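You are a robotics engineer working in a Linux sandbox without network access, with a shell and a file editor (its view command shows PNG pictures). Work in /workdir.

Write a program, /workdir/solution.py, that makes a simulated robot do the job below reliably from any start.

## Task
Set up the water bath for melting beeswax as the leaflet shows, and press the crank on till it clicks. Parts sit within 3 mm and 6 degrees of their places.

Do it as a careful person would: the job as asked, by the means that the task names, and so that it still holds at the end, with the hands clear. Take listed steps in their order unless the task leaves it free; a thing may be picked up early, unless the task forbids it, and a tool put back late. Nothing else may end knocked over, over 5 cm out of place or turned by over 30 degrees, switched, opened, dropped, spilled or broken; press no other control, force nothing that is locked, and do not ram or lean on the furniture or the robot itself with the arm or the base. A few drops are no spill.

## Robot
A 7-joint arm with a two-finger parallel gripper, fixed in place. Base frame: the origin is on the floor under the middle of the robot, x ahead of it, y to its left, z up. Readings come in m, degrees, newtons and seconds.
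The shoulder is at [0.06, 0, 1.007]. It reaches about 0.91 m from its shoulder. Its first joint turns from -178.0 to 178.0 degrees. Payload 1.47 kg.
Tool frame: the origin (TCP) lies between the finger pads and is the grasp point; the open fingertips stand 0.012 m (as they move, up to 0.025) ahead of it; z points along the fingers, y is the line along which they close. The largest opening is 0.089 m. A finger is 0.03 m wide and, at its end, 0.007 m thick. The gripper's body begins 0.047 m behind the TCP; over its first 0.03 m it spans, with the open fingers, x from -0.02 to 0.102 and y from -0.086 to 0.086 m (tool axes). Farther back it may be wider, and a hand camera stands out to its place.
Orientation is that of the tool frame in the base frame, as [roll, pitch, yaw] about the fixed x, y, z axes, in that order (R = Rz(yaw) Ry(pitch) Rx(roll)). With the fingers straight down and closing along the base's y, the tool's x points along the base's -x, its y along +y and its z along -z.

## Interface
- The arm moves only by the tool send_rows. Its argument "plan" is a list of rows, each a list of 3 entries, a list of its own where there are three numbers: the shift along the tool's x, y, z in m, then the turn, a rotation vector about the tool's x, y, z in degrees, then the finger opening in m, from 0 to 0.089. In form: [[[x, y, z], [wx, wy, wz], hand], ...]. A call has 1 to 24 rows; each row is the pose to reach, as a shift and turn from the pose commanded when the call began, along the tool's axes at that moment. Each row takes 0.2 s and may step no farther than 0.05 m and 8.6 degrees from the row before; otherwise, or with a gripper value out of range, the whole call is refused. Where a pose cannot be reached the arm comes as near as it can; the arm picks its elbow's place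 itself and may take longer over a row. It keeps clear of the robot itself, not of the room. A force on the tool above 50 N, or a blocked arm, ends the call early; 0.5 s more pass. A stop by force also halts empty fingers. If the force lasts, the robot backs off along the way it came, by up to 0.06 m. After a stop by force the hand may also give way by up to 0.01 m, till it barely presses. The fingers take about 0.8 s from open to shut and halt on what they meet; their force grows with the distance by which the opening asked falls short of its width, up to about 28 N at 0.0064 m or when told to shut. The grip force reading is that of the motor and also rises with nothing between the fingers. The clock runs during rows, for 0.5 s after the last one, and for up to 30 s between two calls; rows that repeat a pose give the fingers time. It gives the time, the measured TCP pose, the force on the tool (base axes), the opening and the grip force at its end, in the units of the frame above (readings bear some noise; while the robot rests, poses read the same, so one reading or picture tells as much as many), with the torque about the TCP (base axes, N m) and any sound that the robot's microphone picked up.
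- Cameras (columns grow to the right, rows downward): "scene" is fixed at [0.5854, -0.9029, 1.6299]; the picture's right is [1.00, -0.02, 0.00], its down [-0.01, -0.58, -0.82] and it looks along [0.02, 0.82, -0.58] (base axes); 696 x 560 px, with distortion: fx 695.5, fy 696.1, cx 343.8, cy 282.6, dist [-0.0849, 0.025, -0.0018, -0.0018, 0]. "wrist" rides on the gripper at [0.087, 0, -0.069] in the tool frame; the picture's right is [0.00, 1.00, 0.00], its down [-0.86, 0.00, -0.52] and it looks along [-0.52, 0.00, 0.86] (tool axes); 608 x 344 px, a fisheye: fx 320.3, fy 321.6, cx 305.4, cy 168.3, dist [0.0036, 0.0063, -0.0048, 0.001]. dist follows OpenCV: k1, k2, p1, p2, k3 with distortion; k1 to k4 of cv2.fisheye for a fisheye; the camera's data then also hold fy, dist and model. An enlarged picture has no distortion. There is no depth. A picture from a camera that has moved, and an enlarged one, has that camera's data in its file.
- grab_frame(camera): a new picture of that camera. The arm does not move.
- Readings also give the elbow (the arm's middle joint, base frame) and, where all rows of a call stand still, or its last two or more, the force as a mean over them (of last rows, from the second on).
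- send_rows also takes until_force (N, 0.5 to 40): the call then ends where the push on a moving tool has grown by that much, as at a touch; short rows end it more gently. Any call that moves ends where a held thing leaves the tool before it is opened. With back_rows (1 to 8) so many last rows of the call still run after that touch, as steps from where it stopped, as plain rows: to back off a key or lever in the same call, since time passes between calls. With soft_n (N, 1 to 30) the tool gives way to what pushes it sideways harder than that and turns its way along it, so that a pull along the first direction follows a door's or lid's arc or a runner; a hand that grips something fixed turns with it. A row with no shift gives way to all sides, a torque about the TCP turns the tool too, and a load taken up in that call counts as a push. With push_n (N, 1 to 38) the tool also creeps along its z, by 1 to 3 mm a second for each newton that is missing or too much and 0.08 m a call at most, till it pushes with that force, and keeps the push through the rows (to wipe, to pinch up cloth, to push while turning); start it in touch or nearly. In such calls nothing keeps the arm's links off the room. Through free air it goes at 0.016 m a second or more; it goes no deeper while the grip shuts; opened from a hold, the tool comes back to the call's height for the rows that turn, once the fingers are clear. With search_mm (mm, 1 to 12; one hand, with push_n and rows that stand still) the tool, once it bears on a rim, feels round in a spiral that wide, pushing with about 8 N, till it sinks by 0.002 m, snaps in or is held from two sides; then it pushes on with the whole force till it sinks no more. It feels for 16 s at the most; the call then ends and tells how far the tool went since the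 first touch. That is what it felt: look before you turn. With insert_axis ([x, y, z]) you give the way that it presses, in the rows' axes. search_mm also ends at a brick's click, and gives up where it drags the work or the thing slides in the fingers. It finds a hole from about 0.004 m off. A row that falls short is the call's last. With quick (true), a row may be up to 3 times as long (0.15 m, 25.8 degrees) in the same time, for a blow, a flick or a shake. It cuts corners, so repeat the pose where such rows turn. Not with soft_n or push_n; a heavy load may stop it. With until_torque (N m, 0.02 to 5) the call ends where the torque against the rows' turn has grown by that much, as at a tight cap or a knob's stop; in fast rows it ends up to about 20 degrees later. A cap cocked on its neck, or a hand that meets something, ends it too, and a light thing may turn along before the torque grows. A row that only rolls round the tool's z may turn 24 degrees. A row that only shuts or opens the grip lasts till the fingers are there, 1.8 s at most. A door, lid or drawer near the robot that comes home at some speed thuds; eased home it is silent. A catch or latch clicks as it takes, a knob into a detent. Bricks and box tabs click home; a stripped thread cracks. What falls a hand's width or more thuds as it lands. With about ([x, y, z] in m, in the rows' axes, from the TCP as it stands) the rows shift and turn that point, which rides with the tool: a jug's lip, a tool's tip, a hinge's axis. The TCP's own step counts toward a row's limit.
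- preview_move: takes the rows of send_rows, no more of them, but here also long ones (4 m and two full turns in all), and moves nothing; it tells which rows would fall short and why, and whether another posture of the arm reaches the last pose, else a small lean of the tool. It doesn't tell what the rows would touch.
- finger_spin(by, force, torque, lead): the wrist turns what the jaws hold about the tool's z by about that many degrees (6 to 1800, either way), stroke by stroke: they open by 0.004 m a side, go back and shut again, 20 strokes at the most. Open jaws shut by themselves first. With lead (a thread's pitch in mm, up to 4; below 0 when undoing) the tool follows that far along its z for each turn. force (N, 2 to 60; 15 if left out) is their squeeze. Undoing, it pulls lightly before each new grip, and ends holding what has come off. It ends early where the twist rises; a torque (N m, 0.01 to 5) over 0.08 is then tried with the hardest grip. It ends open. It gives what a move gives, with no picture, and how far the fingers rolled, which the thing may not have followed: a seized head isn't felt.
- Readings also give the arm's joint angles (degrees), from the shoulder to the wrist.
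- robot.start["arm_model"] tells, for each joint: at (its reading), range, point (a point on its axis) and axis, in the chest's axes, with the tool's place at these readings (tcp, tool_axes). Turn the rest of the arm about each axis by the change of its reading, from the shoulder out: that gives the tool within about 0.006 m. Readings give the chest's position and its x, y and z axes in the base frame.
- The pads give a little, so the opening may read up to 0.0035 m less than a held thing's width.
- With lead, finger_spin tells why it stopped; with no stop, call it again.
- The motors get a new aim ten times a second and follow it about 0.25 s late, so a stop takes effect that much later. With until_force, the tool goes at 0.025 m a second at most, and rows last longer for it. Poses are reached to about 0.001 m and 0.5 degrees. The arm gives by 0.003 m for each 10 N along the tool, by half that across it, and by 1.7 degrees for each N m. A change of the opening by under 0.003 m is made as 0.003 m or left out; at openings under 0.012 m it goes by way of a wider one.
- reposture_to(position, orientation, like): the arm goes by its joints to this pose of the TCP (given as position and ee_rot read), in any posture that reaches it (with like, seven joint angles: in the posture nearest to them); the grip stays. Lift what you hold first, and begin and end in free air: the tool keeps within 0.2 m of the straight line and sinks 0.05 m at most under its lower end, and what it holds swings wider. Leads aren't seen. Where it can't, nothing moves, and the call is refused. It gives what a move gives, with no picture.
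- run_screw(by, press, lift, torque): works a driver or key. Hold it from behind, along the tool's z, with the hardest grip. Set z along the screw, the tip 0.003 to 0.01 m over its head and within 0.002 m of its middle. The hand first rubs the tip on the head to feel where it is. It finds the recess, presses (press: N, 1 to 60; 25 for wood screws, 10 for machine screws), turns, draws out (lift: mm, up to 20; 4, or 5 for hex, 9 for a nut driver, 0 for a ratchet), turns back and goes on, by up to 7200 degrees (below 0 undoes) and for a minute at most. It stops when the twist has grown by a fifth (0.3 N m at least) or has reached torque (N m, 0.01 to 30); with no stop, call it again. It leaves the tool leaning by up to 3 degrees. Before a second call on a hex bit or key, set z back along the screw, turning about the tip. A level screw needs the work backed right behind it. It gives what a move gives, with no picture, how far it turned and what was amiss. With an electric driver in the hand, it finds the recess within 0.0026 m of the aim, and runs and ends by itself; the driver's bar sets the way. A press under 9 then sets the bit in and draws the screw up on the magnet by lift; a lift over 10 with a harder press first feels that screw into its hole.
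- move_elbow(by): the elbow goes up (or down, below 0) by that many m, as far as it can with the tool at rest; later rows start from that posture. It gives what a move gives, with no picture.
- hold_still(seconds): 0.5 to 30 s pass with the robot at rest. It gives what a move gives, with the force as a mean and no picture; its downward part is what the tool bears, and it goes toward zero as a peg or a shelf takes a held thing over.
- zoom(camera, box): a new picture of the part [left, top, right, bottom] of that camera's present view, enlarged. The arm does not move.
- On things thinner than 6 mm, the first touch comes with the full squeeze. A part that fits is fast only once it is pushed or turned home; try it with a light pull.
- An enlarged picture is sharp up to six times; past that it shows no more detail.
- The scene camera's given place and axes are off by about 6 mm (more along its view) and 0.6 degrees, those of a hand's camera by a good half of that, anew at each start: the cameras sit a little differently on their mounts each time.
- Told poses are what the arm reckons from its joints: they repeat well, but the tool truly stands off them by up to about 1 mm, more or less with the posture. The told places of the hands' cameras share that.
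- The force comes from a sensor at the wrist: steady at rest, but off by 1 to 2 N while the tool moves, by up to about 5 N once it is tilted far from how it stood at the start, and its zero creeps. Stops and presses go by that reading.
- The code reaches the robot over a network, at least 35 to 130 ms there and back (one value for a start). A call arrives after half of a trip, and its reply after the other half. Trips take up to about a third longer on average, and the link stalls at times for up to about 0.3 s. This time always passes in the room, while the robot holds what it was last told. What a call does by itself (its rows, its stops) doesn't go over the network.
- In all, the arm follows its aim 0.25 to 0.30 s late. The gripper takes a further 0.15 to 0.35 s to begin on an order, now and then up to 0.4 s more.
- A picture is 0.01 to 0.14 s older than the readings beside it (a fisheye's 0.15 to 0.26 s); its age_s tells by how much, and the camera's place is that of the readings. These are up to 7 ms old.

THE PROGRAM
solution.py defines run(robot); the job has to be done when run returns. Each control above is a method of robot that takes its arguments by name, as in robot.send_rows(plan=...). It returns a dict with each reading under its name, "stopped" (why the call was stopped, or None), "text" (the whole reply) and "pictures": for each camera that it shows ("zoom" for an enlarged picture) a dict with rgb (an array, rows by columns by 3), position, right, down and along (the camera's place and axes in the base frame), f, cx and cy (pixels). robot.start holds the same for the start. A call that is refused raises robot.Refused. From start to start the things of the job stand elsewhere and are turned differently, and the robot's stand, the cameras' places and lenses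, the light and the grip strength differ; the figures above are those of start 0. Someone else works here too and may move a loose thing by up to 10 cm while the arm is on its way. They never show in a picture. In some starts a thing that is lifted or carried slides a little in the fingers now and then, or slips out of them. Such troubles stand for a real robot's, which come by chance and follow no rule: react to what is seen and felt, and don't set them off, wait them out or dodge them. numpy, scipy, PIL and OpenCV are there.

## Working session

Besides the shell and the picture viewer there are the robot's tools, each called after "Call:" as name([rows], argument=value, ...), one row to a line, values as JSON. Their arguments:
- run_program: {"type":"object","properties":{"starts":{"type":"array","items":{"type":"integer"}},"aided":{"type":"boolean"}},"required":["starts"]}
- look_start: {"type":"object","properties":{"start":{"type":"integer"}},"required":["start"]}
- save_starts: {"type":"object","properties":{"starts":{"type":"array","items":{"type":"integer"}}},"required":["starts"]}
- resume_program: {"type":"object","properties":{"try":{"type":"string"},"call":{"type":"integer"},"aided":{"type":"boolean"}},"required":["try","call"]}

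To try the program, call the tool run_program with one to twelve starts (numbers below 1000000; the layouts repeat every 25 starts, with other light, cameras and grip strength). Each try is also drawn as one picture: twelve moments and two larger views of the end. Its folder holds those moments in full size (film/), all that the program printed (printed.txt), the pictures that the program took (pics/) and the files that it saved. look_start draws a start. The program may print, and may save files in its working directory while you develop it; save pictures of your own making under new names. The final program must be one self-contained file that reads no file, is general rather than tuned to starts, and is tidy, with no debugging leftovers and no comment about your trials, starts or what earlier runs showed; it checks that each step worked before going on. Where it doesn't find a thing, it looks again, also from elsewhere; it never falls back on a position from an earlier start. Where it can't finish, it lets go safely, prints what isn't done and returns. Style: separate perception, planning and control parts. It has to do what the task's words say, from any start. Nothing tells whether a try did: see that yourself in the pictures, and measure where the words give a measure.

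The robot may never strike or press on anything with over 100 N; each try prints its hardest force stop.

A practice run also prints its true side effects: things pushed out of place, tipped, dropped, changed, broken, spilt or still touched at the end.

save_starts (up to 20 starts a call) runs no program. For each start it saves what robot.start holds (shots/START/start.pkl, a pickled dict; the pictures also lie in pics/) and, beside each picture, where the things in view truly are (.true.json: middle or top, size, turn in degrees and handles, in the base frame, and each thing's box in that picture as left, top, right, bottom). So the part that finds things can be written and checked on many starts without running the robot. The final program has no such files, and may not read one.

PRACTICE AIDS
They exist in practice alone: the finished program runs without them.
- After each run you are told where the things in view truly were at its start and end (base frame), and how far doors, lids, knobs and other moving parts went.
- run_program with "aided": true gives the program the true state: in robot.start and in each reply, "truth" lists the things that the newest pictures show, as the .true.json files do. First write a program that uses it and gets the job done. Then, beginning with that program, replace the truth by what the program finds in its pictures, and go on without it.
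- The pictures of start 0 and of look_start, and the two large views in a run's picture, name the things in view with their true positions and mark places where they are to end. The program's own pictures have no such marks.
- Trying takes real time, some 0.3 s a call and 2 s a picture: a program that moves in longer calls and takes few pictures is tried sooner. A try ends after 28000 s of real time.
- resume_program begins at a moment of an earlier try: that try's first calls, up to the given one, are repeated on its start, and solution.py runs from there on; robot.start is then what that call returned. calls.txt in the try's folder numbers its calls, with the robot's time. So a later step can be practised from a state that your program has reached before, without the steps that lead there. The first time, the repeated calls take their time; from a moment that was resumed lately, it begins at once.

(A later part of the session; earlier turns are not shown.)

Call:
run_program(starts=[46,41,71,66])

```text
start 46: the program ran to its end; ended at 575 s after 384 calls; force stops 0; side effects: none; picture: runs/024_start46/film.png
truly, at the start (base frame, m): warmer stand middle [0.62, 0.083, 0.778], turned -80.0 degrees; unlit tea light middle [0.534, 0.241, 0.758], turned 18.0 degrees; oblong water pan middle [0.65, 0.288, 0.778], turned 88.0 degrees; red pan cover middle [0.691, -0.19, 0.766], turned -13.0 degrees; melting beaker middle [0.495, 0.47, 0.767], turned -7.0 degrees; stirring paddle middle [0.503, 0.311, 0.806], turned -52.0 degrees; beaker lid middle [0.452, 0.025, 0.758], turned -72.0 degrees; dial thermometer middle [0.547, -0.141, 0.768], turned 112.0 degrees; stirring crank middle [0.731, 0.093, 0.76], turned -125.0 degrees; beige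 prep board middle [0.61, 0.073, 0.745], turned -90.0 degrees
truly, at the end (base frame, m): warmer stand middle [0.62, 0.083, 0.778], turned -80.0 degrees; oblong water pan middle [0.62, 0.083, 0.824], turned -80.0 degrees; red pan cover middle [0.62, 0.084, 0.861], turned 99.0 degrees; melting beaker middle [0.621, 0.083, 0.847], turned -100.0 degrees; stirring paddle middle [0.621, 0.082, 0.865], turned -171.0 degrees; beaker lid middle [0.621, 0.083, 0.891], turned -59.0 degrees; dial thermometer middle [0.611, 0.14, 0.856], turned 4.0 degrees; stirring crank middle [0.618, 0.1, 0.924], turned 99.0 degrees; beige prep board middle [0.61, 0.073, 0.745], turned -90.0 degrees; thermometer holder middle [0.505, -0.187, 0.778], turned -90.0 degrees; water bath leaflet middle [0.901, 0.09, 0.873], turned -90.0 degrees

start 41: the program ran to its end; ended at 681 s after 424 calls; force stops 0; side effects: none; picture: runs/024_start41/film.png
truly, at the start (base frame, m): warmer stand middle [0.688, 0.177, 0.778], turned -46.0 degrees; unlit tea light middle [0.527, 0.12, 0.758], turned -46.0 degrees; oblong water pan middle [0.542, 0.338, 0.778], turned -123.0 degrees; red pan cover middle [0.847, 0.011, 0.766], turned -145.0 degrees; melting beaker middle [0.355, 0.255, 0.793], turned 69.0 degrees; stirring paddle middle [0.484, 0.209, 0.806], turned 29.0 degrees; beaker lid middle [0.568, 0.012, 0.758], turned -20.0 degrees; dial thermometer middle [0.83, -0.092, 0.788], turned -117.0 degrees; stirring crank middle [0.681, 0.042, 0.76], turned 154.0 degrees
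truly, at the end (base frame, m): warmer stand middle [0.688, 0.177, 0.778], turned -46.0 degrees; oblong water pan middle [0.688, 0.177, 0.824], turned 133.0 degrees; red pan cover middle [0.688, 0.178, 0.861], turned 133.0 degrees; melting beaker middle [0.687, 0.177, 0.847], turned 29.0 degrees; stirring paddle middle [0.688, 0.177, 0.865], turned 133.0 degrees; beaker lid middle [0.687, 0.177, 0.891], turned -14.0 degrees; dial thermometer middle [0.649, 0.22, 0.856], turned 0.0 degrees; stirring crank middle [0.676, 0.191, 0.924], turned 133.0 degrees; beige prep board middle [0.652, 0.142, 0.745], turned -46.0 degrees; thermometer holder middle [0.756, -0.118, 0.778], turned -46.0 degrees; water bath leaflet middle [0.856, 0.347, 0.873], turned -45.0 degrees

start 71: the program ran to its end; ended at 968 s after 564 calls; force stops 0; side effects: none; picture: runs/024_start71/film.png
truly, at the start (base frame, m): warmer stand middle [0.62, 0.083, 0.778], turned -80.0 degrees; unlit tea light middle [0.534, 0.241, 0.758], turned 18.0 degrees; oblong water pan middle [0.65, 0.288, 0.778], turned 88.0 degrees; red pan cover middle [0.691, -0.19, 0.766], turned -13.0 degrees; melting beaker middle [0.495, 0.47, 0.767], turned -7.0 degrees; stirring paddle middle [0.503, 0.311, 0.806], turned -52.0 degrees; beaker lid middle [0.452, 0.025, 0.758], turned -72.0 degrees; dial thermometer middle [0.547, -0.141, 0.768], turned 112.0 degrees; stirring crank middle [0.731, 0.093, 0.76], turned -125.0 degrees
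truly, at the end (base frame, m): warmer stand middle [0.62, 0.083, 0.778], turned -80.0 degrees; oblong water pan middle [0.621, 0.083, 0.824], turned -81.0 degrees; red pan cover middle [0.621, 0.083, 0.861], turned 99.0 degrees; melting beaker middle [0.62, 0.082, 0.847], turned -109.0 degrees; stirring paddle middle [0.621, 0.083, 0.865], turned -169.0 degrees; beaker lid middle [0.62, 0.083, 0.891], turned -68.0 degrees; dial thermometer middle [0.611, 0.139, 0.856], turned 6.0 degrees; stirring crank middle [0.618, 0.101, 0.924], turned 99.0 degrees; beige prep board middle [0.61, 0.073, 0.745], turned -90.0 degrees; thermometer holder middle [0.505, -0.187, 0.778], turned -90.0 degrees; water bath leaflet middle [0.901, 0.09, 0.873], turned -90.0 degrees

start 66: the program ran to its end; ended at 692 s after 431 calls; force stops 0; side effects: none; picture: runs/024_start66/film.png
truly, at the start (base frame, m): warmer stand middle [0.688, 0.177, 0.778], turned -46.0 degrees; unlit tea light middle [0.527, 0.12, 0.758], turned -46.0 degrees; oblong water pan middle [0.542, 0.338, 0.778], turned -123.0 degrees; red pan cover middle [0.847, 0.011, 0.766], turned -145.0 degrees; melting beaker middle [0.355, 0.255, 0.793], turned 69.0 degrees; stirring paddle middle [0.484, 0.209, 0.806], turned 29.0 degrees; beaker lid middle [0.568, 0.012, 0.758], turned -20.0 degrees; dial thermometer middle [0.83, -0.092, 0.788], turned -117.0 degrees; stirring crank middle [0.681, 0.042, 0.76], turned 154.0 degrees
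truly, at the end (base frame, m): warmer stand middle [0.688, 0.177, 0.778], turned -46.0 degrees; oblong water pan middle [0.688, 0.177, 0.824], turned 134.0 degrees; red pan cover middle [0.688, 0.178, 0.861], turned 134.0 degrees; melting beaker middle [0.687, 0.177, 0.847], turned 22.0 degrees; stirring paddle middle [0.689, 0.177, 0.865], turned 134.0 degrees; beaker lid middle [0.688, 0.177, 0.891], turned 25.0 degrees; dial thermometer middle [0.65, 0.219, 0.856], turned 0.0 degrees; stirring crank middle [0.676, 0.19, 0.924], turned 134.0 degrees; beige prep board middle [0.652, 0.142, 0.745], turned -46.0 degrees; thermometer holder middle [0.756, -0.118, 0.778], turned -46.0 degrees; water bath leaflet middle [0.856, 0.347, 0.873], turned -45.0 degrees
```

```bash
cd /workdir && dev/sm 024 30; cat runs/024_start*/printed.txt
```

```text
## 024_start41 real 1475 cpu 340 calls 424
[37] seems moved thermometer
[64] plan crank direct=False lean 16/15 w58 cost 7.2 grip [16.4, 17.7, 16.4] 75.4s
[79] plan thermometer direct=False lean 45/45 w4 cost 5.6 grip [-14.5, 0.0, 17.0] 60.6s
!! Trouble there is no free way for the hand
[81] plan thermometer direct=False lean 30/60 w4 cost 6.3 grip [-13.1, 0.0, 18.8] 73.0s
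## 024_start46 real 1330 cpu 301 calls 384
!! Trouble there is no way to grip the crank
[70] plan crank direct=False lean 12/12 w22 cost 9.6 grip [-5.4, 20.3, 24.8] 168.8s
## 024_start66 real 1623 cpu 335 calls 431
[39] seems moved thermometer
[66] plan crank direct=False lean 15/15 w58 cost 7.3 grip [16.4, 17.7, 16.4] 82.0s
[81] plan thermometer direct=False lean 44/45 w4 cost 5.6 grip [-14.5, 0.0, 17.0] 64.3s
!! Trouble there is no free way for the hand
[83] plan thermometer direct=False lean 30/60 w4 cost 6.2 grip [-13.1, 0.0, 18.8] 63.7s
## 024_start71 real 1973 cpu 437 calls 564
!! Trouble the beaker isn't to be seen
[38] seems moved beaker
!! Trouble there is no way to grip the crank
!! Trouble there is no way to grip the crank
!! Trouble there is no way to grip the crank
!! Trouble there is no way to grip the crank
!! Trouble there is no way to grip the crank
!! Trouble there is no way to grip the crank
[78] plan crank direct=False lean 7/8 w58 cost 10.9 grip [16.5, 17.1, 3.7] 140.7s
```

View /workdir/runs/024_start71/film.png

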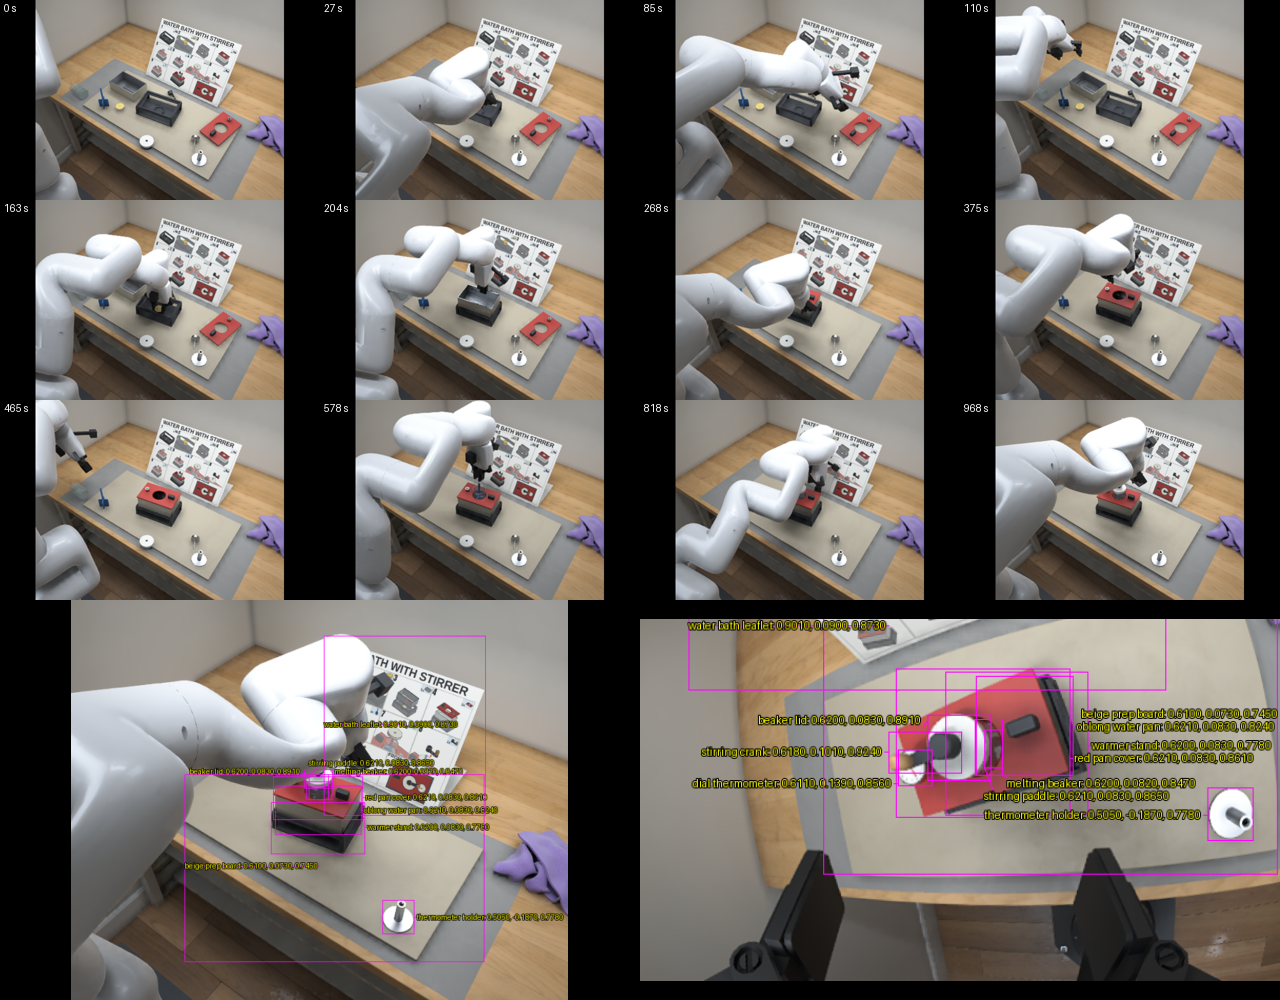

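```bash
cd /workdir && dev/lg 024_start71 'note_spin' 170 | head -50; echo; dev/lg 024_start41 '== press_crank' 170 | head -40; cat dev/rec.py; cat dev/t12.py
```

```text
== note_spin paddle done at call 384; misfit [0.7,0.1] true paddle [] off axis [0.7,0.5]
[66] plan crank direct=True None
!! Trouble there is no way to grip the crank
[67] track crank True d[0.3,0.1,0.3] r[1.8,0.3,0.6] agree [0.81,0.26] 
[68] plan crank direct=True None
!! Trouble there is no way to grip the crank
[69] find crank 4 ([730.3,93.0,760.1],90.5,0.71)
[70] plan crank direct=True None
!! Trouble there is no way to grip the crank
[71] find crank 4 ([730.4,92.8,759.3],90.6,0.72)
[72] plan crank direct=True None
!! Trouble there is no way to grip the crank
[73] find crank 4 ([730.6,92.9,759.3],90.5,0.72)
[74] plan crank direct=True None
!! Trouble there is no way to grip the crank
[75] find crank 4 ([730.4,93.1,759.2],90.5,0.72)
[76] plan crank direct=True None
!! Trouble there is no way to grip the crank
[77] find crank 4 ([730.3,92.8,758.9],90.9,0.71)
[78] plan crank direct=False lean 7/8 w58 cost 10.9 grip [16.5,17.1,3.7]
[79] track crank True d[-0.3,0.8,-0.6] r[0.3,1.1,0.2] agree [0.88,0.0] 
[80] track crank(held) True d[1.0,-0.2,-0.4] r[0.3,-1.3,0.0] agree [0.83,0.64] 
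[81] track crank(held) True d[0.5,-0.1,-0.2] r[-0.6,0.4,-0.1] agree [0.77,0.81] 
lowered to 0.2
[82] track crank True d[-0.2,-0.2,-0.3] r[0.2,-0.3,-0.1] agree [0.87,0.79] 
[83] plan crank direct=True lean 23/68 w58 cost 4.4 grip [16.4,17.6,17.9]
[84] track crank True d[-0.4,-0.2,-1.2] r[-0.8,-0.9,0.5] agree [0.85,0.12] 
[85] track crank(held) True d[-0.3,0.1,0.3] r[-0.7,1.4,-1.6] agree [0.87,0.09] 
[86] track crank(held) True d[-0.0,-0.2,0.2] r[-0.2,-2.2,-0.7] agree [0.82,0.0] 
[87] track cover True d[0.2,1.6,0.2] r[-0.0,0.0,0.0] agree [0.77,0.0] 
[88] match crank d[0.1,-0.0,-0.1] r[0.2,0.0,0.2] [0.82,0.0] stand d[0.0,-0.0,-0.0] r[0.0,0.0,-0.0] [0.0,0.07] cover d[0.0,0.1,0.0] r[0.0,0.0,-0.0] [0.77,0.0] paddle d[-0.
lowered to 1.8
[89] track crank True d[-1.4,-2.0,-0.2] r[0.2,-0.2,-0.6] agree [0.89,0.0] 
== install crank done at call 513; misfit [1.7,1.0] true paddle [] off axis [-0.6,0.3]
== press_crank crank done at call 513; misfit [1.7,1.0] true paddle [] off axis [-0.6,0.3]
== swing_crank_aside crank done at call 513; misfit [1.7,1.0] true paddle [] off axis [-0.6,0.3]
[93] plan thermometer direct=True lean 31/60 w35 cost 2.5 grip [-16.3,0.0,70.4]
[94] track thermometer True d[0.1,0.8,-1.4] r[0.6,-1.4,-0.3] agree [0.82,0.7] 
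[95] track thermometer(held) True d[-0.1,0.5,-0.5] r[-0.1,-0.7,-0.2] agree [0.78,0.68] 
[96] track thermometer(held) True d[0.4,-0.0,0.1] r[0.0,0.4,0.0] agree [0.61,0.74] 
[97] track cover True d[0.2,-1.8,-0.4] r[-0.1,0.0,-0.2] agree [0.8,0.72] 
[98] match thermometer d[0.1,-0.2,-0.2] r[0.0,-0.1,0.1] [0.62,0.74] stand d[0.4,-0.2,0.1] r[-0.0,0.0,-0.1] [0.57,0.71] cover d[0.1,0.0,0.1] r[-0.0,-0.0,-0.0] [0.8,0.72] p
lowered to 0.8
[99] track thermometer True d[1.7,-0.2,-0.2] r[-0.2,-1.5,-0.0] agree [0.75,0.67] 
== install thermometer done at call 542; misfit [0.9,1.5] true paddle [] off axis [-7.3,56.1]
[101] plan -89.26974310902676 direct=turn -89 lean 1/0 w22 cost 0.3 grip [-0.0,0.0,25.0]
[102] track crank True d[-0.2,0.2,-0.3] r[-0.6,0.8,-1.4] agree [0.84,0.77] 
[103] track crank True d[0.9,0.1,-0.1] r[0.1,-0.4,-0.2] agree [0.82,0.8] 
== point_crank crank done at call 556; misfit [0.5,2.3] true paddle [] off axis [0.9,0.1]
[105] track cover True d[-0.8,0.0,0.2] r[-0.0,0.1,0.2] agree [0.76,0.74,0.76,0.73] 

== press_crank crank done at call 335; misfit [1.5,0.5] true paddle [] off axis [-1.3,-0.3]
== swing_crank_aside crank done at call 335; misfit [1.5,0.5] true paddle [] off axis [-1.3,-0.3]
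[79] plan thermometer direct=False lean 45/45 w4 cost 5.6 grip [-14.5,0.0,17.0]
!! Trouble there is no free way for the hand
[80] track thermometer True d[0.3,0.7,-0.1] r[-0.6,0.2,0.0] agree [0.83] 
[81] plan thermometer direct=False lean 30/60 w4 cost 6.3 grip [-13.1,0.0,18.8]
[82] track thermometer True d[-0.1,0.1,0.1] r[-0.2,-0.1,-0.0] agree [0.84,0.81] 
[83] track thermometer(held) True d[-0.4,1.2,0.2] r[0.1,0.3,-0.0] agree [0.87,0.77] 
[84] track thermometer(held) True d[-0.8,-0.1,1.2] r[-0.1,0.4,0.0] agree [0.86,0.0] 
lowered to -1.4
[85] track thermometer True d[-0.6,-1.0,0.6] r[0.0,0.0,-0.1] agree [0.82,0.0] 
[86] plan thermometer direct=True lean 38/52 w35 cost 2.4 grip [-14.9,0.0,72.5]
[87] track thermometer True d[0.3,-0.6,0.8] r[-0.3,-0.2,0.6] agree [0.83,0.68] 
[88] track thermometer(held) True d[-0.2,-0.4,-0.8] r[0.1,-0.7,0.2] agree [0.77,0.7] 
[89] track thermometer(held) True d[1.1,-0.3,1.6] r[0.1,1.7,0.2] agree [0.61,0.78] 
[90] track cover True d[-0.2,0.8,-0.1] r[0.0,0.0,-0.1] agree [0.78,0.68] 
[91] match thermometer d[-0.0,0.2,-0.0] r[-0.2,-0.1,-0.3] [0.63,0.8] stand d[-0.1,0.3,-0.0] r[0.0,0.0,-0.1] [0.66,0.68] cover d[0.2,-0.1,-0.1] r[0.0,-0.0,0.0] [0.84,0.71]
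lowered to 0.1
[92] track thermometer True d[-0.6,0.3,0.1] r[0.1,0.2,-0.0] agree [0.58,0.74] 
== install thermometer done at call 401; misfit [0.8,0.2] true paddle [] off axis [-38.6,42.2]
[94] plan 90.0066241078363 direct=turn 90 lean 0/0 w22 cost 0.4 grip [0.0,-0.0,21.0]
[95] track crank True d[-0.1,0.1,-0.1] r[0.4,-0.1,-0.2] agree [0.86,0.75] 
[96] track crank True d[-0.1,-0.1,0.0] r[0.0,-0.1,-0.0] agree [0.87,0.74] 
== point_crank crank done at call 416; misfit [0.4,0.5] true paddle [] off axis [-0.1,-0.1]
[98] track cover True d[0.1,0.6,0.2] r[0.0,0.0,-0.1] agree [0.83,0.72,0.81,0.71] 
[99] track lid True d[-0.4,-1.3,-0.3] r[-0.1,-0.3,-0.0] agree [0.86,0.89,0.9,0.89] 
[100] track crank True d[0.1,-0.6,-0.3] r[-0.1,0.1,0.0] agree [0.78,0.83,0.86,0.83] 
[101] track thermometer True d[0.1,-1.4,-0.2] r[-0.6,-0.0,-0.0] agree [0.54,0.74,0.64,0.76] 
inspect [] {'tealight': [1.5,0.3],'pan': [0.6,0.7],'cover': [0.6,0.2],'beaker': [0.8,0.1],'paddle': [0.8,0.2],'lid': [0.6,0.1],'crank': [0.8,0.4],'thermometer': [0.6,0.7]
real 1475 cpu 340 calls 424
exec(open('/workdir/dev/lib.py').read())
import types
class Run:
    def __init__(s,d):
        s.d='/workdir/runs/'+d; D=pickle.load(open(s.d+'/rec.pkl','rb')); s.rec=D['rec']; s.start=st=D['start']
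        s.eyes=types.SimpleNamespace(wrist=Camera('wrist',st['pictures']['wrist'],doubt(0.004,0.4),doubt(0.0003,0.03)),scene=Camera('scene',st['pictures']['scene'],doubt(0.008,0.7),doubt(0.001,0.01)))
        s.kin=Kinematics(st)
        calls=[int(l.split()[0]) for l in open(s.d+'/calls.txt') if l.strip().endswith('zoom')]; s.files=dict(zip(calls,sorted(glob.glob(s.d+'/pics/*_zoom.png'),key=lambda f:int(f.split('/')[-1].split('_')[0]))))
    def rgb(s,call): return np.ascontiguousarray(cv2.imread(s.files[call])[...,::-1])
    def views(s,i):
        out=[]
        for e in s.rec[i]['views']:
            v=View.__new__(View); v.__dict__.update({k:x for k,x in e.items() if k not in('error','beige')}); v.camera=getattr(s.eyes,e['camera']); v.camera.error=e['error']; v.camera.beige=e['beige']
            v.rgb=s.rgb(e['call']); v._levels={}; v._oriented=None; v.hand=[hand_body(v.opening)]+[CAMERA_BODY]*(e['camera']!='wrist'); out.append(v)
        return out
    def world(s,i,key='before'):
        st=s.rec[i].get(key) or s.rec[i]['before']; w=World(); w.table=st['table']; w.installed=list(st['installed'])
        for n,(p,h) in st['bodies'].items():
            if n in SHAPES: w.add(Body(n,SHAPES[n],p.copy(),h))
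        return w
    def ims(s,i,key='after',names=None):
        w=s.world(i,key); n=s.rec[i]['name']
        names=names or [n]+list(s.rec[i].get('names',[]))
        return [overlay(v,[w[k] for k in names if k in w.bodies],list(w.bodies.values())) for v in s.views(i)]
if __name__=='__main__':
    ims=[]
    for a in sys.argv[1:]:
        d,ii=a.split(':'); R=Run(d)
        for i in ii.split(','): ims+=R.ims(int(i))
    mont(ims,min(4,len(ims)),'/workdir/pics/a.png',400 if len(ims)>2 else 600)
import sys
ARGS=sys.argv[1:]
exec(open('/workdir/dev/lib.py').read())
def world_of(s):
    w=World()
    for n,p in pickle.load(open(f'/workdir/dev/cache/world{s}.pkl','rb')).items(): w.add(Body(n,SHAPES[n],p))
    w.level_board(0.75)
    for b in w.standing(): w.set_down(b)
    return w,Kinematics(pickle.load(open(f'/workdir/shots/{s}/start.pkl','rb')))
def desc(p): return f"{lean_of(p.pose@p.grip):.0f}/{lean_of(p.goal@p.grip):.0f},w{p.width*1000:.0f},c{p.cost:.1f}"
ROUTES=[]
def chain(s):
    w,kin=world_of(s); P=Planner(kin,w); out=[]; tool=[None]
    def go(goal,probe,tag):
        if tool[0] is not None:
            t0=time.time(); r=P.router.route(tool[0],goal,probe)
            ROUTES.append((s,tag,tool[0],goal,probe,{n:(b.pose.copy(),b.held) for n,b in w.bodies.items()}))
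            if r is None: out.append('NOROUTE:'+tag)
        tool[0]=goal
    def move(n,plan,depth):
        b=w[n]
        go(backed(plan.pose@plan.grip,APPROACH),probe_for(opening_round(plan.width)),'to '+n)
        w.add(b.moved(inverse(plan.grip),True)); tool[0]=shifted(plan.pose@plan.grip,plan.rise*Z)
        go(shifted(plan.goal@plan.grip,(depth+LIFT)*Z),probe_for(plan.width,w[n]),'carry '+n)
        w.add(b.moved(plan.goal)); tool[0]=backed(plan.goal@plan.grip,APPROACH)
    def turn(choices):
        plan=next(filter(None,map(P.crank_turn,choices)),None)
        if plan is None: out.append('NOTURN'); return False
        go(backed(plan.pose@plan.grip,APPROACH),probe_for(opening_round(plan.width)),'to turn')
        w['crank'].pose=plan.goal; tool[0]=backed(plan.goal@plan.grip,APPROACH); out.append('turn:'+desc(plan)); return True
    ang=lambda: wrap(heading(w["crank"].pose[:3,0])-heading(w["cover"].pose[:3,0]))
    for n,seat in SEATS.items():
        if n not in w.bodies: continue
        if n=='thermometer':
            for _ in range(4):
                if abs(ang())<=60 and not turn([side-ang() for side in sorted((80,-80),key=lambda x:abs(x-ang()))]): break
        for _ in range(3):
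            plan,direct=P.next_move(n)
            if plan is None: out.append(n+':FAIL'); w[n].pose=w.goals(n)[0]; break
            if n in('cover','crank','thermometer') or plan.cost>3: out.append(f"{n[:5]}:{'' if direct else 'park'}{desc(plan)}")
            move(n,plan,seat.depth*MM if direct else 0)
            if direct: break
        w.installed.append(n)
    for _ in range(4):
        if abs(ang())>3 and not turn([-ang()]): break
    print(s,' '.join(out),flush=True)
if __name__=='__main__':
    for s in map(int,ARGS): chain(s)
    pickle.dump(ROUTES,open(f'/workdir/dev/cache/routes{ARGS[0]}.pkl','wb'))
```

```bash
cd /workdir && cat src/j_observe.py src/c_parts.py
```

```text
class Pilot:
    """Takes the hand, and what it holds, through free air."""

    def __init__(self, arm, router, world):
        self.arm, self.router, self.world = arm, router, world

    @property
    def probe(self):
        load = self.world.load
        return probe_for(self.arm.width if load else self.arm.opening, load)

    @property
    def height(self):
        """How high over the table the lowest point of the hand and its load is."""
        return carry(self.arm.tool, self.probe[:, :3])[:, 2].min() - self.world.table

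    def travel(self, goal):
        self.square_up()
        path = self.router.route(self.arm.tool, goal, self.probe)
        if path is None:
            self.rise(HIGH_UP)
            path = self.router.route(self.arm.tool, goal, self.probe)
        if path is None and self.height > OVER_LOOSE_THINGS:
            self.go_home(self.bearing(goal[:3, 3]))
            path = self.router.route(self.arm.tool, goal, self.probe)
        if path is None:
            raise Trouble("there is no free way for the hand")
        if not self.arm.follow(path[1:]):
            raise Trouble(f"the arm stopped on its way ({self.arm.reading['stopped'] or 'out of reach'})")
        if self.arm.elbow_swing > 22:
            self.arm.raise_elbow()

    def square_up(self):
        """Brings the arm back to the posture that the plans assume."""
        if self.arm.elbow_swing > 22:
            self.arm.raise_elbow()
        if self.arm.elbow_swing > 60:
            self.rise(HIGH_UP)
            self.go_home(self.bearing(self.arm.tool[:3, 3]))

    def bearing(self, point):
        return heading(point - self.router.kinematics.shoulder)

    def rise(self, height):
        """Lifts the hand till all of it is that high over the table, as far as reach and room allow."""
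        tool, router, probe = self.arm.tool, self.router, self.probe
        lift, best = height - self.height, []
        for pull in (0.0, 0.5, 1.0) if lift > 0.005 else ():
            inward = unit((router.kinematics.shoulder - tool[:3, 3]) * [1, 1, 0])
            path = straight_path(tool, shifted(tool, lift * (Z + pull * inward)), 0.01)
            free = router.room(path, probe) > min(router.room(tool[None], probe)[0], 0.01) - 0.001
            best = max(best, path[np.logical_and.accumulate(free & router.kinematics.solve(path)[1])], key=len)
        if len(best):
            self.arm.follow(best, 0.025)

    def go_home(self, swing):
        """Raises the hand in front of the shoulder, with the elbow up, facing that way (degrees)."""
        kinematics = self.router.kinematics
        home = frame(about(Z, swing) @ about(Y, 180) @ about(Z, 180),
                     kinematics.shoulder * [1, 1, 0] + about(Z, swing) @ (0.42, 0, TABLE_HEIGHT + 0.36))
        self.arm.reposture(home, kinematics.solve(home[None])[0][0])


class Observer:
    """Takes the cameras to the things and keeps the world up to date."""

    # Where the wrist camera surveys the board: x and y on it, the slant of the look and the roll of the hand.
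    STATIONS = [(0.26, -0.1, (0.3, 0.1), -40), (0.25, 0.07, (-0.1, 0.3), 20), (0.0, 0.06, (0.25, 0.25), 70),
                (0.0, -0.11, (-0.3, 0.0), 0), (-0.23, -0.1, (0.1, -0.1), -70), (-0.23, 0.07, (-0.25, 0.25), -10)]
    OTHER_STATIONS = [(x, y, (-across, along), -roll) for x, y, (across, along), roll in STATIONS]
    LARGE, SMALL = ["stand", "cover", "tealight", "lid"], ["pan", "paddle", "crank", "holder", "beaker", "thermometer"]

    def __init__(self, arm, eyes, pilot, world):
        self.arm, self.eyes, self.pilot, self.world = arm, eyes, pilot, world

    def survey(self):
        """Finds the board, calibrates the cameras and finds all things on the board."""
        world, eyes = self.world, self.eyes
        world.add(self._board())
        world.level_board(TABLE_HEIGHT + BOARD_THICKNESS)
        self.pilot.go_home(self.pilot.bearing(world["board"].centre))
        views = self._tour(self.STATIONS)
        views.append(eyes.look(eyes.wrist, self.arm.tool[:3, 3], 0.06))
        world.calibrate(eyes, views)
        self._collect(self.LARGE, views)
        world.recalibrate(eyes, views)
        self._collect(self.LARGE + self.SMALL, views)
        world.recalibrate(eyes, views)
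        if not world.bodies.keys() >= {*self.LARGE, *self.SMALL}:
            self._collect(self.LARGE + self.SMALL, views + self._tour(self.OTHER_STATIONS), thorough=True)
        for body in world.standing():
            world.set_down(body)

    def _board(self):
        for swing in (None, 0, 50, -50):
            if swing is not None:
                self.pilot.go_home(swing)
                self.arm.rest()
            for camera in (self.eyes.scene, self.eyes.wrist):
                board = find_board(self.eyes.look(camera))
                if board is not None:
                    return board
        raise Trouble("the board isn't to be seen")

    def _collect(self, names, views, thorough=False):
        for name in names:
            body = None if name in self.world.bodies else self.world.find(name, views, thorough=thorough)
            if body is not None:
                self.world.add(body)

    def _tour(self, stations):
        """Wrist views from the stations, and of the scene camera's tiles those that the arm blocks least."""
        board, views, tiles = self.world["board"].pose, [], {}
        for x, y, slant, roll in stations:
            views += self._look_from(carry(board, (x, y, 0.02)), 0.19, 0.34, board[:3, :3] @ (*slant, -1), roll)
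            for index, centre in enumerate(self._tile_centres()):
                blocked = self.eyes.share_blocked(centre, 0.16)
                if index not in tiles or blocked < tiles[index][0] - 0.05:
                    tiles[index] = blocked, self.eyes.look(self.eyes.scene, centre, 0.23)
        return views + [view for _, view in tiles.values() if view is not None]

    def _look_from(self, target, radius, distance, look, roll):
        """The wrist camera's view of the target about along `look`, as a list that is empty if it can't get there."""
        self.pilot.rise(OVER_LOOSE_THINGS)
        with self.world.fenced():
            tool = self.pilot.router.viewpoint(target, distance, look, roll)
            if tool is None:
                return []
            self.arm.opening = OPEN
            self.pilot.travel(tool)
        self.arm.rest()
        return list(filter(None, [self.eyes.look(self.eyes.wrist, target, radius)]))

    def _look_from_sides(self, target, radius, azimuths):
        outward, views = unit((target - self.pilot.router.kinematics.shoulder) * [1, 1, 0]), []
        for azimuth in azimuths:
            views += self._look_from(target, radius, 0.3, 0.45 * about(Z, azimuth) @ outward - Z, -0.5 * azimuth)
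            views += filter(None, [self.eyes.look(self.eyes.scene, target, max(radius, 0.11))])
        return views

    def _tile_centres(self):
        return carry(self.world["board"].pose, [(x, -0.01, 0.03) for x in (-0.24, 0.0, 0.24)])

    def tiles(self):
        return list(filter(None, [self.eyes.look(self.eyes.scene, centre, 0.23) for centre in self._tile_centres()]))

    def glance(self, centre, radius):
        """Both cameras' views of a place, from where the hand is."""
        self.arm.rest()
        return list(filter(None, [self.eyes.look(self.eyes.wrist, centre, radius),
                                  self.eyes.look(self.eyes.scene, centre, max(radius, 0.11))]))

    def sidestep(self, tool):
        """The shift from a tool pose that lets the wrist camera see past the load to the bath; zero if not needed."""
        bath, router = self.world[self.world.landmark], self.pilot.router
        shifts = np.array([(0, 0, 0), *ring_of(45, 20)]) * MM
        tools = frames(tool[:3, :3], tool[:3, 3] + shifts)
        shares = np.array([self.eyes.share_foreseen(bath, pose, self.world.others(bath.name)) for pose in tools])
        free = router.arm_is_clear(tools) & (router.room(tools, self.pilot.probe) > 0.01)
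        gains = (shares - shares[0] - 0.1) * free * (shares[0] < 0.22)
        return shifts[gains.argmax()] * (gains.max() > 0)

    def confirm(self, name):
        """Whether a thing is where it is thought to be; brings its pose up to date."""
        body = self.world[name]
        centre = carry(body.placed(self.arm.tool), body.shape.centre)
        return self.world.track(name, self.glance(centre, body.shape.radius + 0.025))

    def check_table(self):
        """Finds again whatever has been moved."""
        world, views = self.world, self.tiles()
        if world.seems_moved(world.landmark, views):
            self.search_bath()
        for body in world.standing([*FIXTURES, *world.installed]):
            if world.seems_moved(body.name, views):
                self.search(body.name)

    def search(self, name):
        """Looks for a thing: round its last place, from more and more sides, and then all over the board."""
        world = self.world
        old, body = world.bodies.pop(name, None), None
        self.arm.rest(1.5)
        if old is not None:
            views = self._look_from_sides(old.centre, 0.16, (-70, 70))
            body = world.find(name, views, old.centre, 0.15, thorough=True)
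        for stations in (self.STATIONS, self.OTHER_STATIONS):
            body = body or world.find(name, self._tour(stations), thorough=True)
        if body is None:
            raise Trouble(f"the {name} isn't to be seen")
        world.set_down(body)
        world.add(body)

    def search_bath(self):
        """Finds the stand again, with all that is in it; a hand that is full stays where it is."""
        world, near = self.world, self.world["stand"].centre
        views = self.glance(near, 0.22) if world.load else self._look_from_sides(near, 0.22, (-70, 70))
        if not (world.track(world.landmark, views) or world.find_bath(views)):
            raise Trouble("the stand isn't to be seen")

    def inspect_bath(self):
        """Those of the bath's outer parts that a look from two sides doesn't show at their places.

        The parts that they sit on are hidden by now, so their places are known less well."""
        world = self.world
        views = self._look_from_sides(world[world.landmark].centre + 0.03 * Z, 0.12, (-70, 70))
        return [name for name in ("cover", "lid", "crank", "thermometer")
                if not (world.track(name, views) and world.is_seated(name, slack=0.002))]
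def ring_of(radius, z, count=8, x=0.0):
    return [(x + radius * np.cos(a), radius * np.sin(a), z) for a in np.arange(count) * 2 * np.pi / count]


def grid_of(xs, ys, z):
    return [(x, y, z) for x in xs for y in ys]


def board_shape():
    corners = [(i * (330 - inset), j * (160 - inset), z) for i in (1, -1) for j in (1, -1)
               for inset, z in ((0.2, 0), (0.2, 8.5), (2.5, 10))]
    return Shape([hull(corners)], [rectangle(329.8, 159.8, 8.5, spacing=10.0)])


def leaflet_shape():
    sheet = [(210, 0, 3), (210, 146, 261), (-210, 146, 261), (-210, 0, 3)]
    return Shape([hull(sheet + [(210, 193, 0), (-210, 193, 0)])], [loop(sheet, spacing=10.0)])


def stand_shape():
    solids = [block((-87.7, 87.7), (-57.7, 57.7), (0, 5.8)), turned([(23.5, 6), (23.5, 11)], bore=bore(20)),
              block((-87, 87), (-57, 57), (41, 45), block((-72, 72), (-42, 42), (0, 99))),
              block((-85, 85), (-55, 55), (45, 55), block((-80, 80), (-50, 50), (0, 99)))]
    solids += [block((i * 77, i * 87), (j * 47, j * 57), (6, 41)) for i in (1, -1) for j in (1, -1)]
    edges = [rectangle(87.7, 57.7, 5.7, 0.6), rectangle(87, 57, 45, 0.6), rectangle(87, 57, 41.2, 0.5),
             rectangle(72, 42, 45, 0.5), rectangle(72, 42, 41.2, 0.5), rectangle(85, 55, 54.8),
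             rectangle(82, 52, 54.8, 0.5), circle(23.5, 11, 0.7), circle(20, 11, 0.7)]
    return Shape(solids, edges, spots={"dark": grid_of((-60, -30, 30, 60), (-25, 25), 6)})


def tealight_shape():
    return Shape([turned([(19, 0), (19, 16)])], [circle(18.25, 16), circle(19, 0.5, 0.5)],
                 [flank([(19, 1), (19, 15)], 0.7)], {"yellow": ring_of(10, 16), "plain": ring_of(10, 0)},
                 facing={"yellow": Z, "plain": -Z})


def pan_shape():
    walls = block((-78, 78), (-48, 48), (0, 55), block((-75, 75), (-45, 45), (3, 99)))
    edges = [rectangle(78, 48, 55), rectangle(75, 45, 55), rectangle(78, 48, 0.2, 0.3), uprights(78, 48, 0, 55, 0.6)]
    edges += [line((-35, y, 7), (35, y, 7), 0.3, 4.0) for y in (-20, -14, -3, 3, 14, 20)]
    trivet = block((-35, 35), (-20, 20), (0, 7))
    return Shape([walls, trivet], edges, spots={"plain": grid_of((-50, 0, 50), (-25, 25), 50)})


SOCKET_X = 57


def cover_shape():
    knob = [(-57 + i * x, j * y, z) for i in (1, -1) for j in (1, -1)
            for x, y, z in ((11.5, 4.5, 11), (14, 4.5, 13.5), (11.5, 7, 13.5),
                            (14, 4.5, 28.5), (11.5, 7, 28.5), (11.5, 4.5, 31))]
    solids = [block((-81, 81), (-51, 51), (6, 11), bore(28)), block((-74, 74), (-44, 44), (0, 6), bore(28)),
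              hull(knob), turned([(9, 11), (9, 23)], SOCKET_X, bore(2.6, SOCKET_X))]
    edges = [rectangle(81, 51, 10.9), rectangle(81, 51, 6.1, 0.4), circle(30, 11), circle(28, 8.7),
             circle(9.1, 23, 1, SOCKET_X), circle(5.5, 23, 1, SOCKET_X)]
    edges += [rectangle(12.6, 6.3, 30.2, 0.7, -57, 2.0), rectangle(13, 6.2, 12, 0.7, -57, 2.0)]
    edges += [line((x, y, 14), (x, y, 28), 0.5) for x in (-69.8, -44.2) for y in (6.4, -6.4)]
    spots = {"red": grid_of((-65, -25, 25, 65), (-40, 40), 11), "dark": grid_of((-57, -65, -49), (0,), 26)}
    return Shape(solids, edges, spots=spots)


def beaker_shape():
    edges = [circle(27, 85), circle(24, 85, 0.6), circle(27, 0.6, 0.4), circle(24, 4.5, 0.4)]
    edges += [circle(27.1, z, 0.5) for z in (25, 45, 65)]
    return Shape([turned([(27, 0), (27, 85)], bore=turned([(24, 4), (24, 99)]))], edges,
                 [flank([(27, 2), (27, 83)])], {"plain": [(0, 0, z) for z in (10, 25, 40)]}, clear=True)


def paddle_shape():
    shaft = [(4, 0), (4, 109), (2.5, 112)]
    blade = np.vstack([line((5, y, 45), (19, y, 45)) for y in (2, -2)]
                      + [line((22, y, 4), (22, y, 42), 0.7) for y in (2, -2)])
    edges = [np.c_[blade[:, :3] @ about(Z, a).T, blade[:, 3:6] @ about(Z, a).T, blade[:, 6]] for a in (0, 90, 180, 270)]
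    solids = [turned(shaft), block((-22, 22), (-2, 2), (0, 45)), block((-2, 2), (-22, 22), (0, 45))]
    return Shape(solids, edges + [circle(2.5, 112)], [flank([(3.9, 46), (3.9, 109), (2.5, 112)])],
                 {"blue": [(0, 0, z) for z in (15, 30, 45, 70, 95)]})


def lid_shape():
    solids = [turned([(28.5, 6), (28.5, 16)], bore=bore(4.6)), turned([(21, 0), (23, 6)], bore=bore(4.6))]
    return Shape(solids, [circle(28.5, 16), circle(4.6, 16), circle(28.5, 5.9, 0.5)],
                 [flank([(28.5, 6), (28.5, 16)], 0.6)], {"white": ring_of(16, 16)})


HUB_TOP = 0.0198


def crank_shape():
    hub, handle = [(11, 0), (11, 18), (9.5, 19.8)], [(5, 5), (7.5, 13), (7.5, 26), (4.9, 29)]
    solids = [turned(hub, bore=turned([(4.3, -9), (4.3, 15)])), block((8, 45.8), (-5.8, 5.8), (0.2, 4.8)),
              turned(handle, 40)]
    edges = [circle(11, 0), circle(9.5, 19.8, 0.5), circle(11, 18), circle(4.9, 29, 1, 40), circle(7.5, 26, 0.3, 40)]
    edges += [line((11, y, z), (45, y, z)) for y in (5.7, -5.7) for z in (0.3, 4.7)]
    edges += [line((45.7, -5, z), (45.7, 5, z)) for z in (0.3, 4.7)]
    return Shape(solids, edges, [flank(hub), flank(handle, 1, 40)],
                 {"dark": ring_of(4, 10, 4), "wood": [(40, 0, 16), (40, 0, 22)]})


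def thermometer_shape():
    stem, neck, dial = [(0.6, 0), (2, 4), (2, 47.5)], [(5, 47.5), (5, 54)], [(16, 54), (17.5, 55.8), (17.5, 66)]
    edges = [circle(17.5, 66), circle(16.1, 66), circle(17.5, 55.8, 0.7), circle(5, 47.5, 0.4)]
    return Shape([turned(stem), turned(neck), turned(dial)], edges, [flank(stem, 0.6), flank(neck, 0.6), flank(dial)],
                 {"plain": ring_of(8, 61, 4)})


def holder_shape():
    foot, post = [(30, 0), (30, 2.8), (29, 4)], [(8, 4), (8, 55)]
    return Shape([turned(foot), turned(post, bore=bore(2.6))],
                 [circle(30, 2.7, 0.5), circle(29, 4), circle(8, 55), circle(4.9, 55)], [flank(post)],
                 {"plain": ring_of(20, 4)})


SHAPES = {"board": board_shape(), "leaflet": leaflet_shape(), "stand": stand_shape(), "tealight": tealight_shape(),
          "pan": pan_shape(), "cover": cover_shape(), "beaker": beaker_shape(), "paddle": paddle_shape(),
          "lid": lid_shape(), "crank": crank_shape(), "thermometer": thermometer_shape(), "holder": holder_shape()}

FENCE_SHAPE = Shape([block((-400, 400), (-220, 220), (0, 130))], clear=True)

# After how many degrees about its own z a thing looks the same again; 0 for round ones.
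SYMMETRY = {"board": 180, "leaflet": 360, "stand": 180, "tealight": 0, "pan": 180, "cover": 360, "beaker": 0,
            "paddle": 90, "lid": 0, "crank": 360, "thermometer": 0, "holder": 0}

# Where a part belongs: on which thing, where on it, at which turns (None for any), how deep it goes
# in and how far it may be set off that place to centre the bath on the stand (all mm and degrees).
Seat = collections.namedtuple("Seat", "parent x z turns depth play")
SEATS = {"tealight": Seat("stand", 0, 6.5, None, 4.5, 0),
         "pan": Seat("stand", 0, 45.5, (0, 180), 9.5, 0),
         "cover": Seat("pan", 0, 49.5, (0, 180), 6.0, 0.4),
         "beaker": Seat("cover", 0, -41.6, None, 52.6, 0.5),
         "paddle": Seat("beaker", 0, 4.9, (0, 90, 180, 270), 80.1, 0.9),
         "lid": Seat("beaker", 0, 79.2, None, 37.7, 0.4),
         "crank": Seat("paddle", 0, 100.3, (0, 90, 180, 270), 11.7, 0),
         "thermometer": Seat("cover", SOCKET_X, -22.8, None, 45.8, 0.5)}

# Where the pads may pinch a part: along an upright line at (x, y) from low to high, closing along
# the azimuth on that width (mm and degrees), and what speaks against it.
Hold = collections.namedtuple("Hold", "x y low high azimuth width cost")
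HUB_HOLDS = [Hold(0, 0, 2, 18, azimuth, 22, abs(azimuth - 90) / 200) for azimuth in range(45, 136, 15)]
HOLDS = {"tealight": [Hold(0, 0, 3, 16, 90, 38, 0)],
         "pan": [Hold(x, y, 28, 55, 90, 3, abs(x) / 80) for x in (0, -25, 25) for y in (46.5, -46.5)]
                + [Hold(x, 0, 28, 55, 0, 3, 0.8) for x in (76.5, -76.5)],
         "cover": [Hold(-57, 0, 13, 30, 0, 28, 0), Hold(-57, 0, 13, 30, 90, 14, 0.2)]
                  + [Hold(SOCKET_X, 0, 12, 23, azimuth, 18, 1.0 + abs(azimuth) / 60) for azimuth in range(-60, 91, 30)],
         "beaker": [Hold(0, 0, 60, 85, 90, 54, 0)],
         "paddle": [Hold(0, 0, 86, 109, azimuth, 8, 0) for azimuth in range(0, 180, 15)],
         "lid": [Hold(0, 0, 6, 16, 90, 57, 0)],
         "crank": HUB_HOLDS + [Hold(18.25, 0, 9, 23, azimuth, 58.5, 0.8) for azimuth in (0, -6, 6)]
                  + [Hold(0, 0, 6, 18, azimuth, 22, 0.8) for azimuth in (0, -15, 15)],
         "thermometer": [Hold(0, 0, 56, 66, 90, 35, 0), Hold(0, 0, 18, 45, 90, 4, 1.0)]}

OPEN = 0.089
LINK_RADIUS, LINK_SHADOW = 0.062, 0.085
WRIST_CAMERA = frame(about(Y, -31.1) @ about(Z, 90), (0.087, 0.0, -0.069))


def fingertip(opening):
    """How far the fingertips stand ahead of the TCP; the fingers swing on links 55 mm long."""
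    return np.sqrt(0.055 ** 2 - (opening / 2 - 0.009) ** 2) - 0.03


@functools.lru_cache(maxsize=None)
def finger_shape(opening):
    half, tip = opening / 2 / MM, fingertip(opening) / MM
    solids = []
    for side in (1, -1):
        outline = [(x, side * (half + y), tip + z) for y in (0.2, 7)
                   for x, z in ((16, -39), (16, -3), (13, 0), (-13, 0), (-16, -3), (-16, -39))]
        solids += [hull(outline), block((-10, 10), (side * (half + 7), side * (half + 14)), (tip - 45, tip - 16))]
    return Shape(solids)


CAMERA_SHAPE = Shape([block((66, 104), (-14, 14), (-92, -52)),
                      hull([(x, y, z + dz) for x, z in ((30, -124), (75, -92)) for y in (6, -6) for dz in (7, -7)])])


@functools.lru_cache(maxsize=None)
def palm_shape(opening):
    """The hand behind the fingers: links, body and the box on its back."""
    half, tip = opening / 2 / MM, fingertip(opening) / MM
    solids = [hull([(i * x, j * 52, z) for x, z in ((20, -47), (38, -145)) for i in (1, -1) for j in (1, -1)]),
              block((-58, -30), (-15, 15), (-125, -85)), turned([(48, -200), (48, -145)])]
    for side in (1, -1):
        inner = [(half + 4, tip - 42), (half + 12, tip - 39), (half + 18, tip - 46), (26, -80), (14, -76)]
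        outer = [(half + 12, tip - 42), (half + 32, tip - 57), (min(half + 53, 87), tip - 72),
                 (min(half + 53, 87), -86), (45, -95), (half + 8, tip - 52)]
        for outline, width in ((inner, 16), (outer, 10)):
            solids.append(hull([(x, side * y, z) for y, z in outline for x in (width, -width)]))
    return Shape(solids)


@functools.lru_cache(maxsize=None)
def hand_shape(opening):
    """The whole hand, with those edges of the fingers that the wrist camera sees against the background."""
    half, tip = opening / 2 / MM, fingertip(opening) / MM
    edges = []
    for side in (1, -1):
        pad = side * (half + 0.2)
        edges += [line((-14.5, pad, tip - 33), (-14.5, pad, tip - 5), 1.0, 1.0),
                  line((-11, pad, tip - 0.85), (9, pad, tip - 0.85), 1.0, 1.0),
                  line((14.5, side * (half + 2.5), tip - 0.5), (14.5, side * (half + 6), tip - 0.5), 1.0, 0.3),
                  line((16, side * (half + 7.05), tip - 14), (16, side * (half + 7.05), tip - 4), 1.0, 0.7)]
    return Shape(finger_shape(opening).solids + palm_shape(opening).solids, edges)
```

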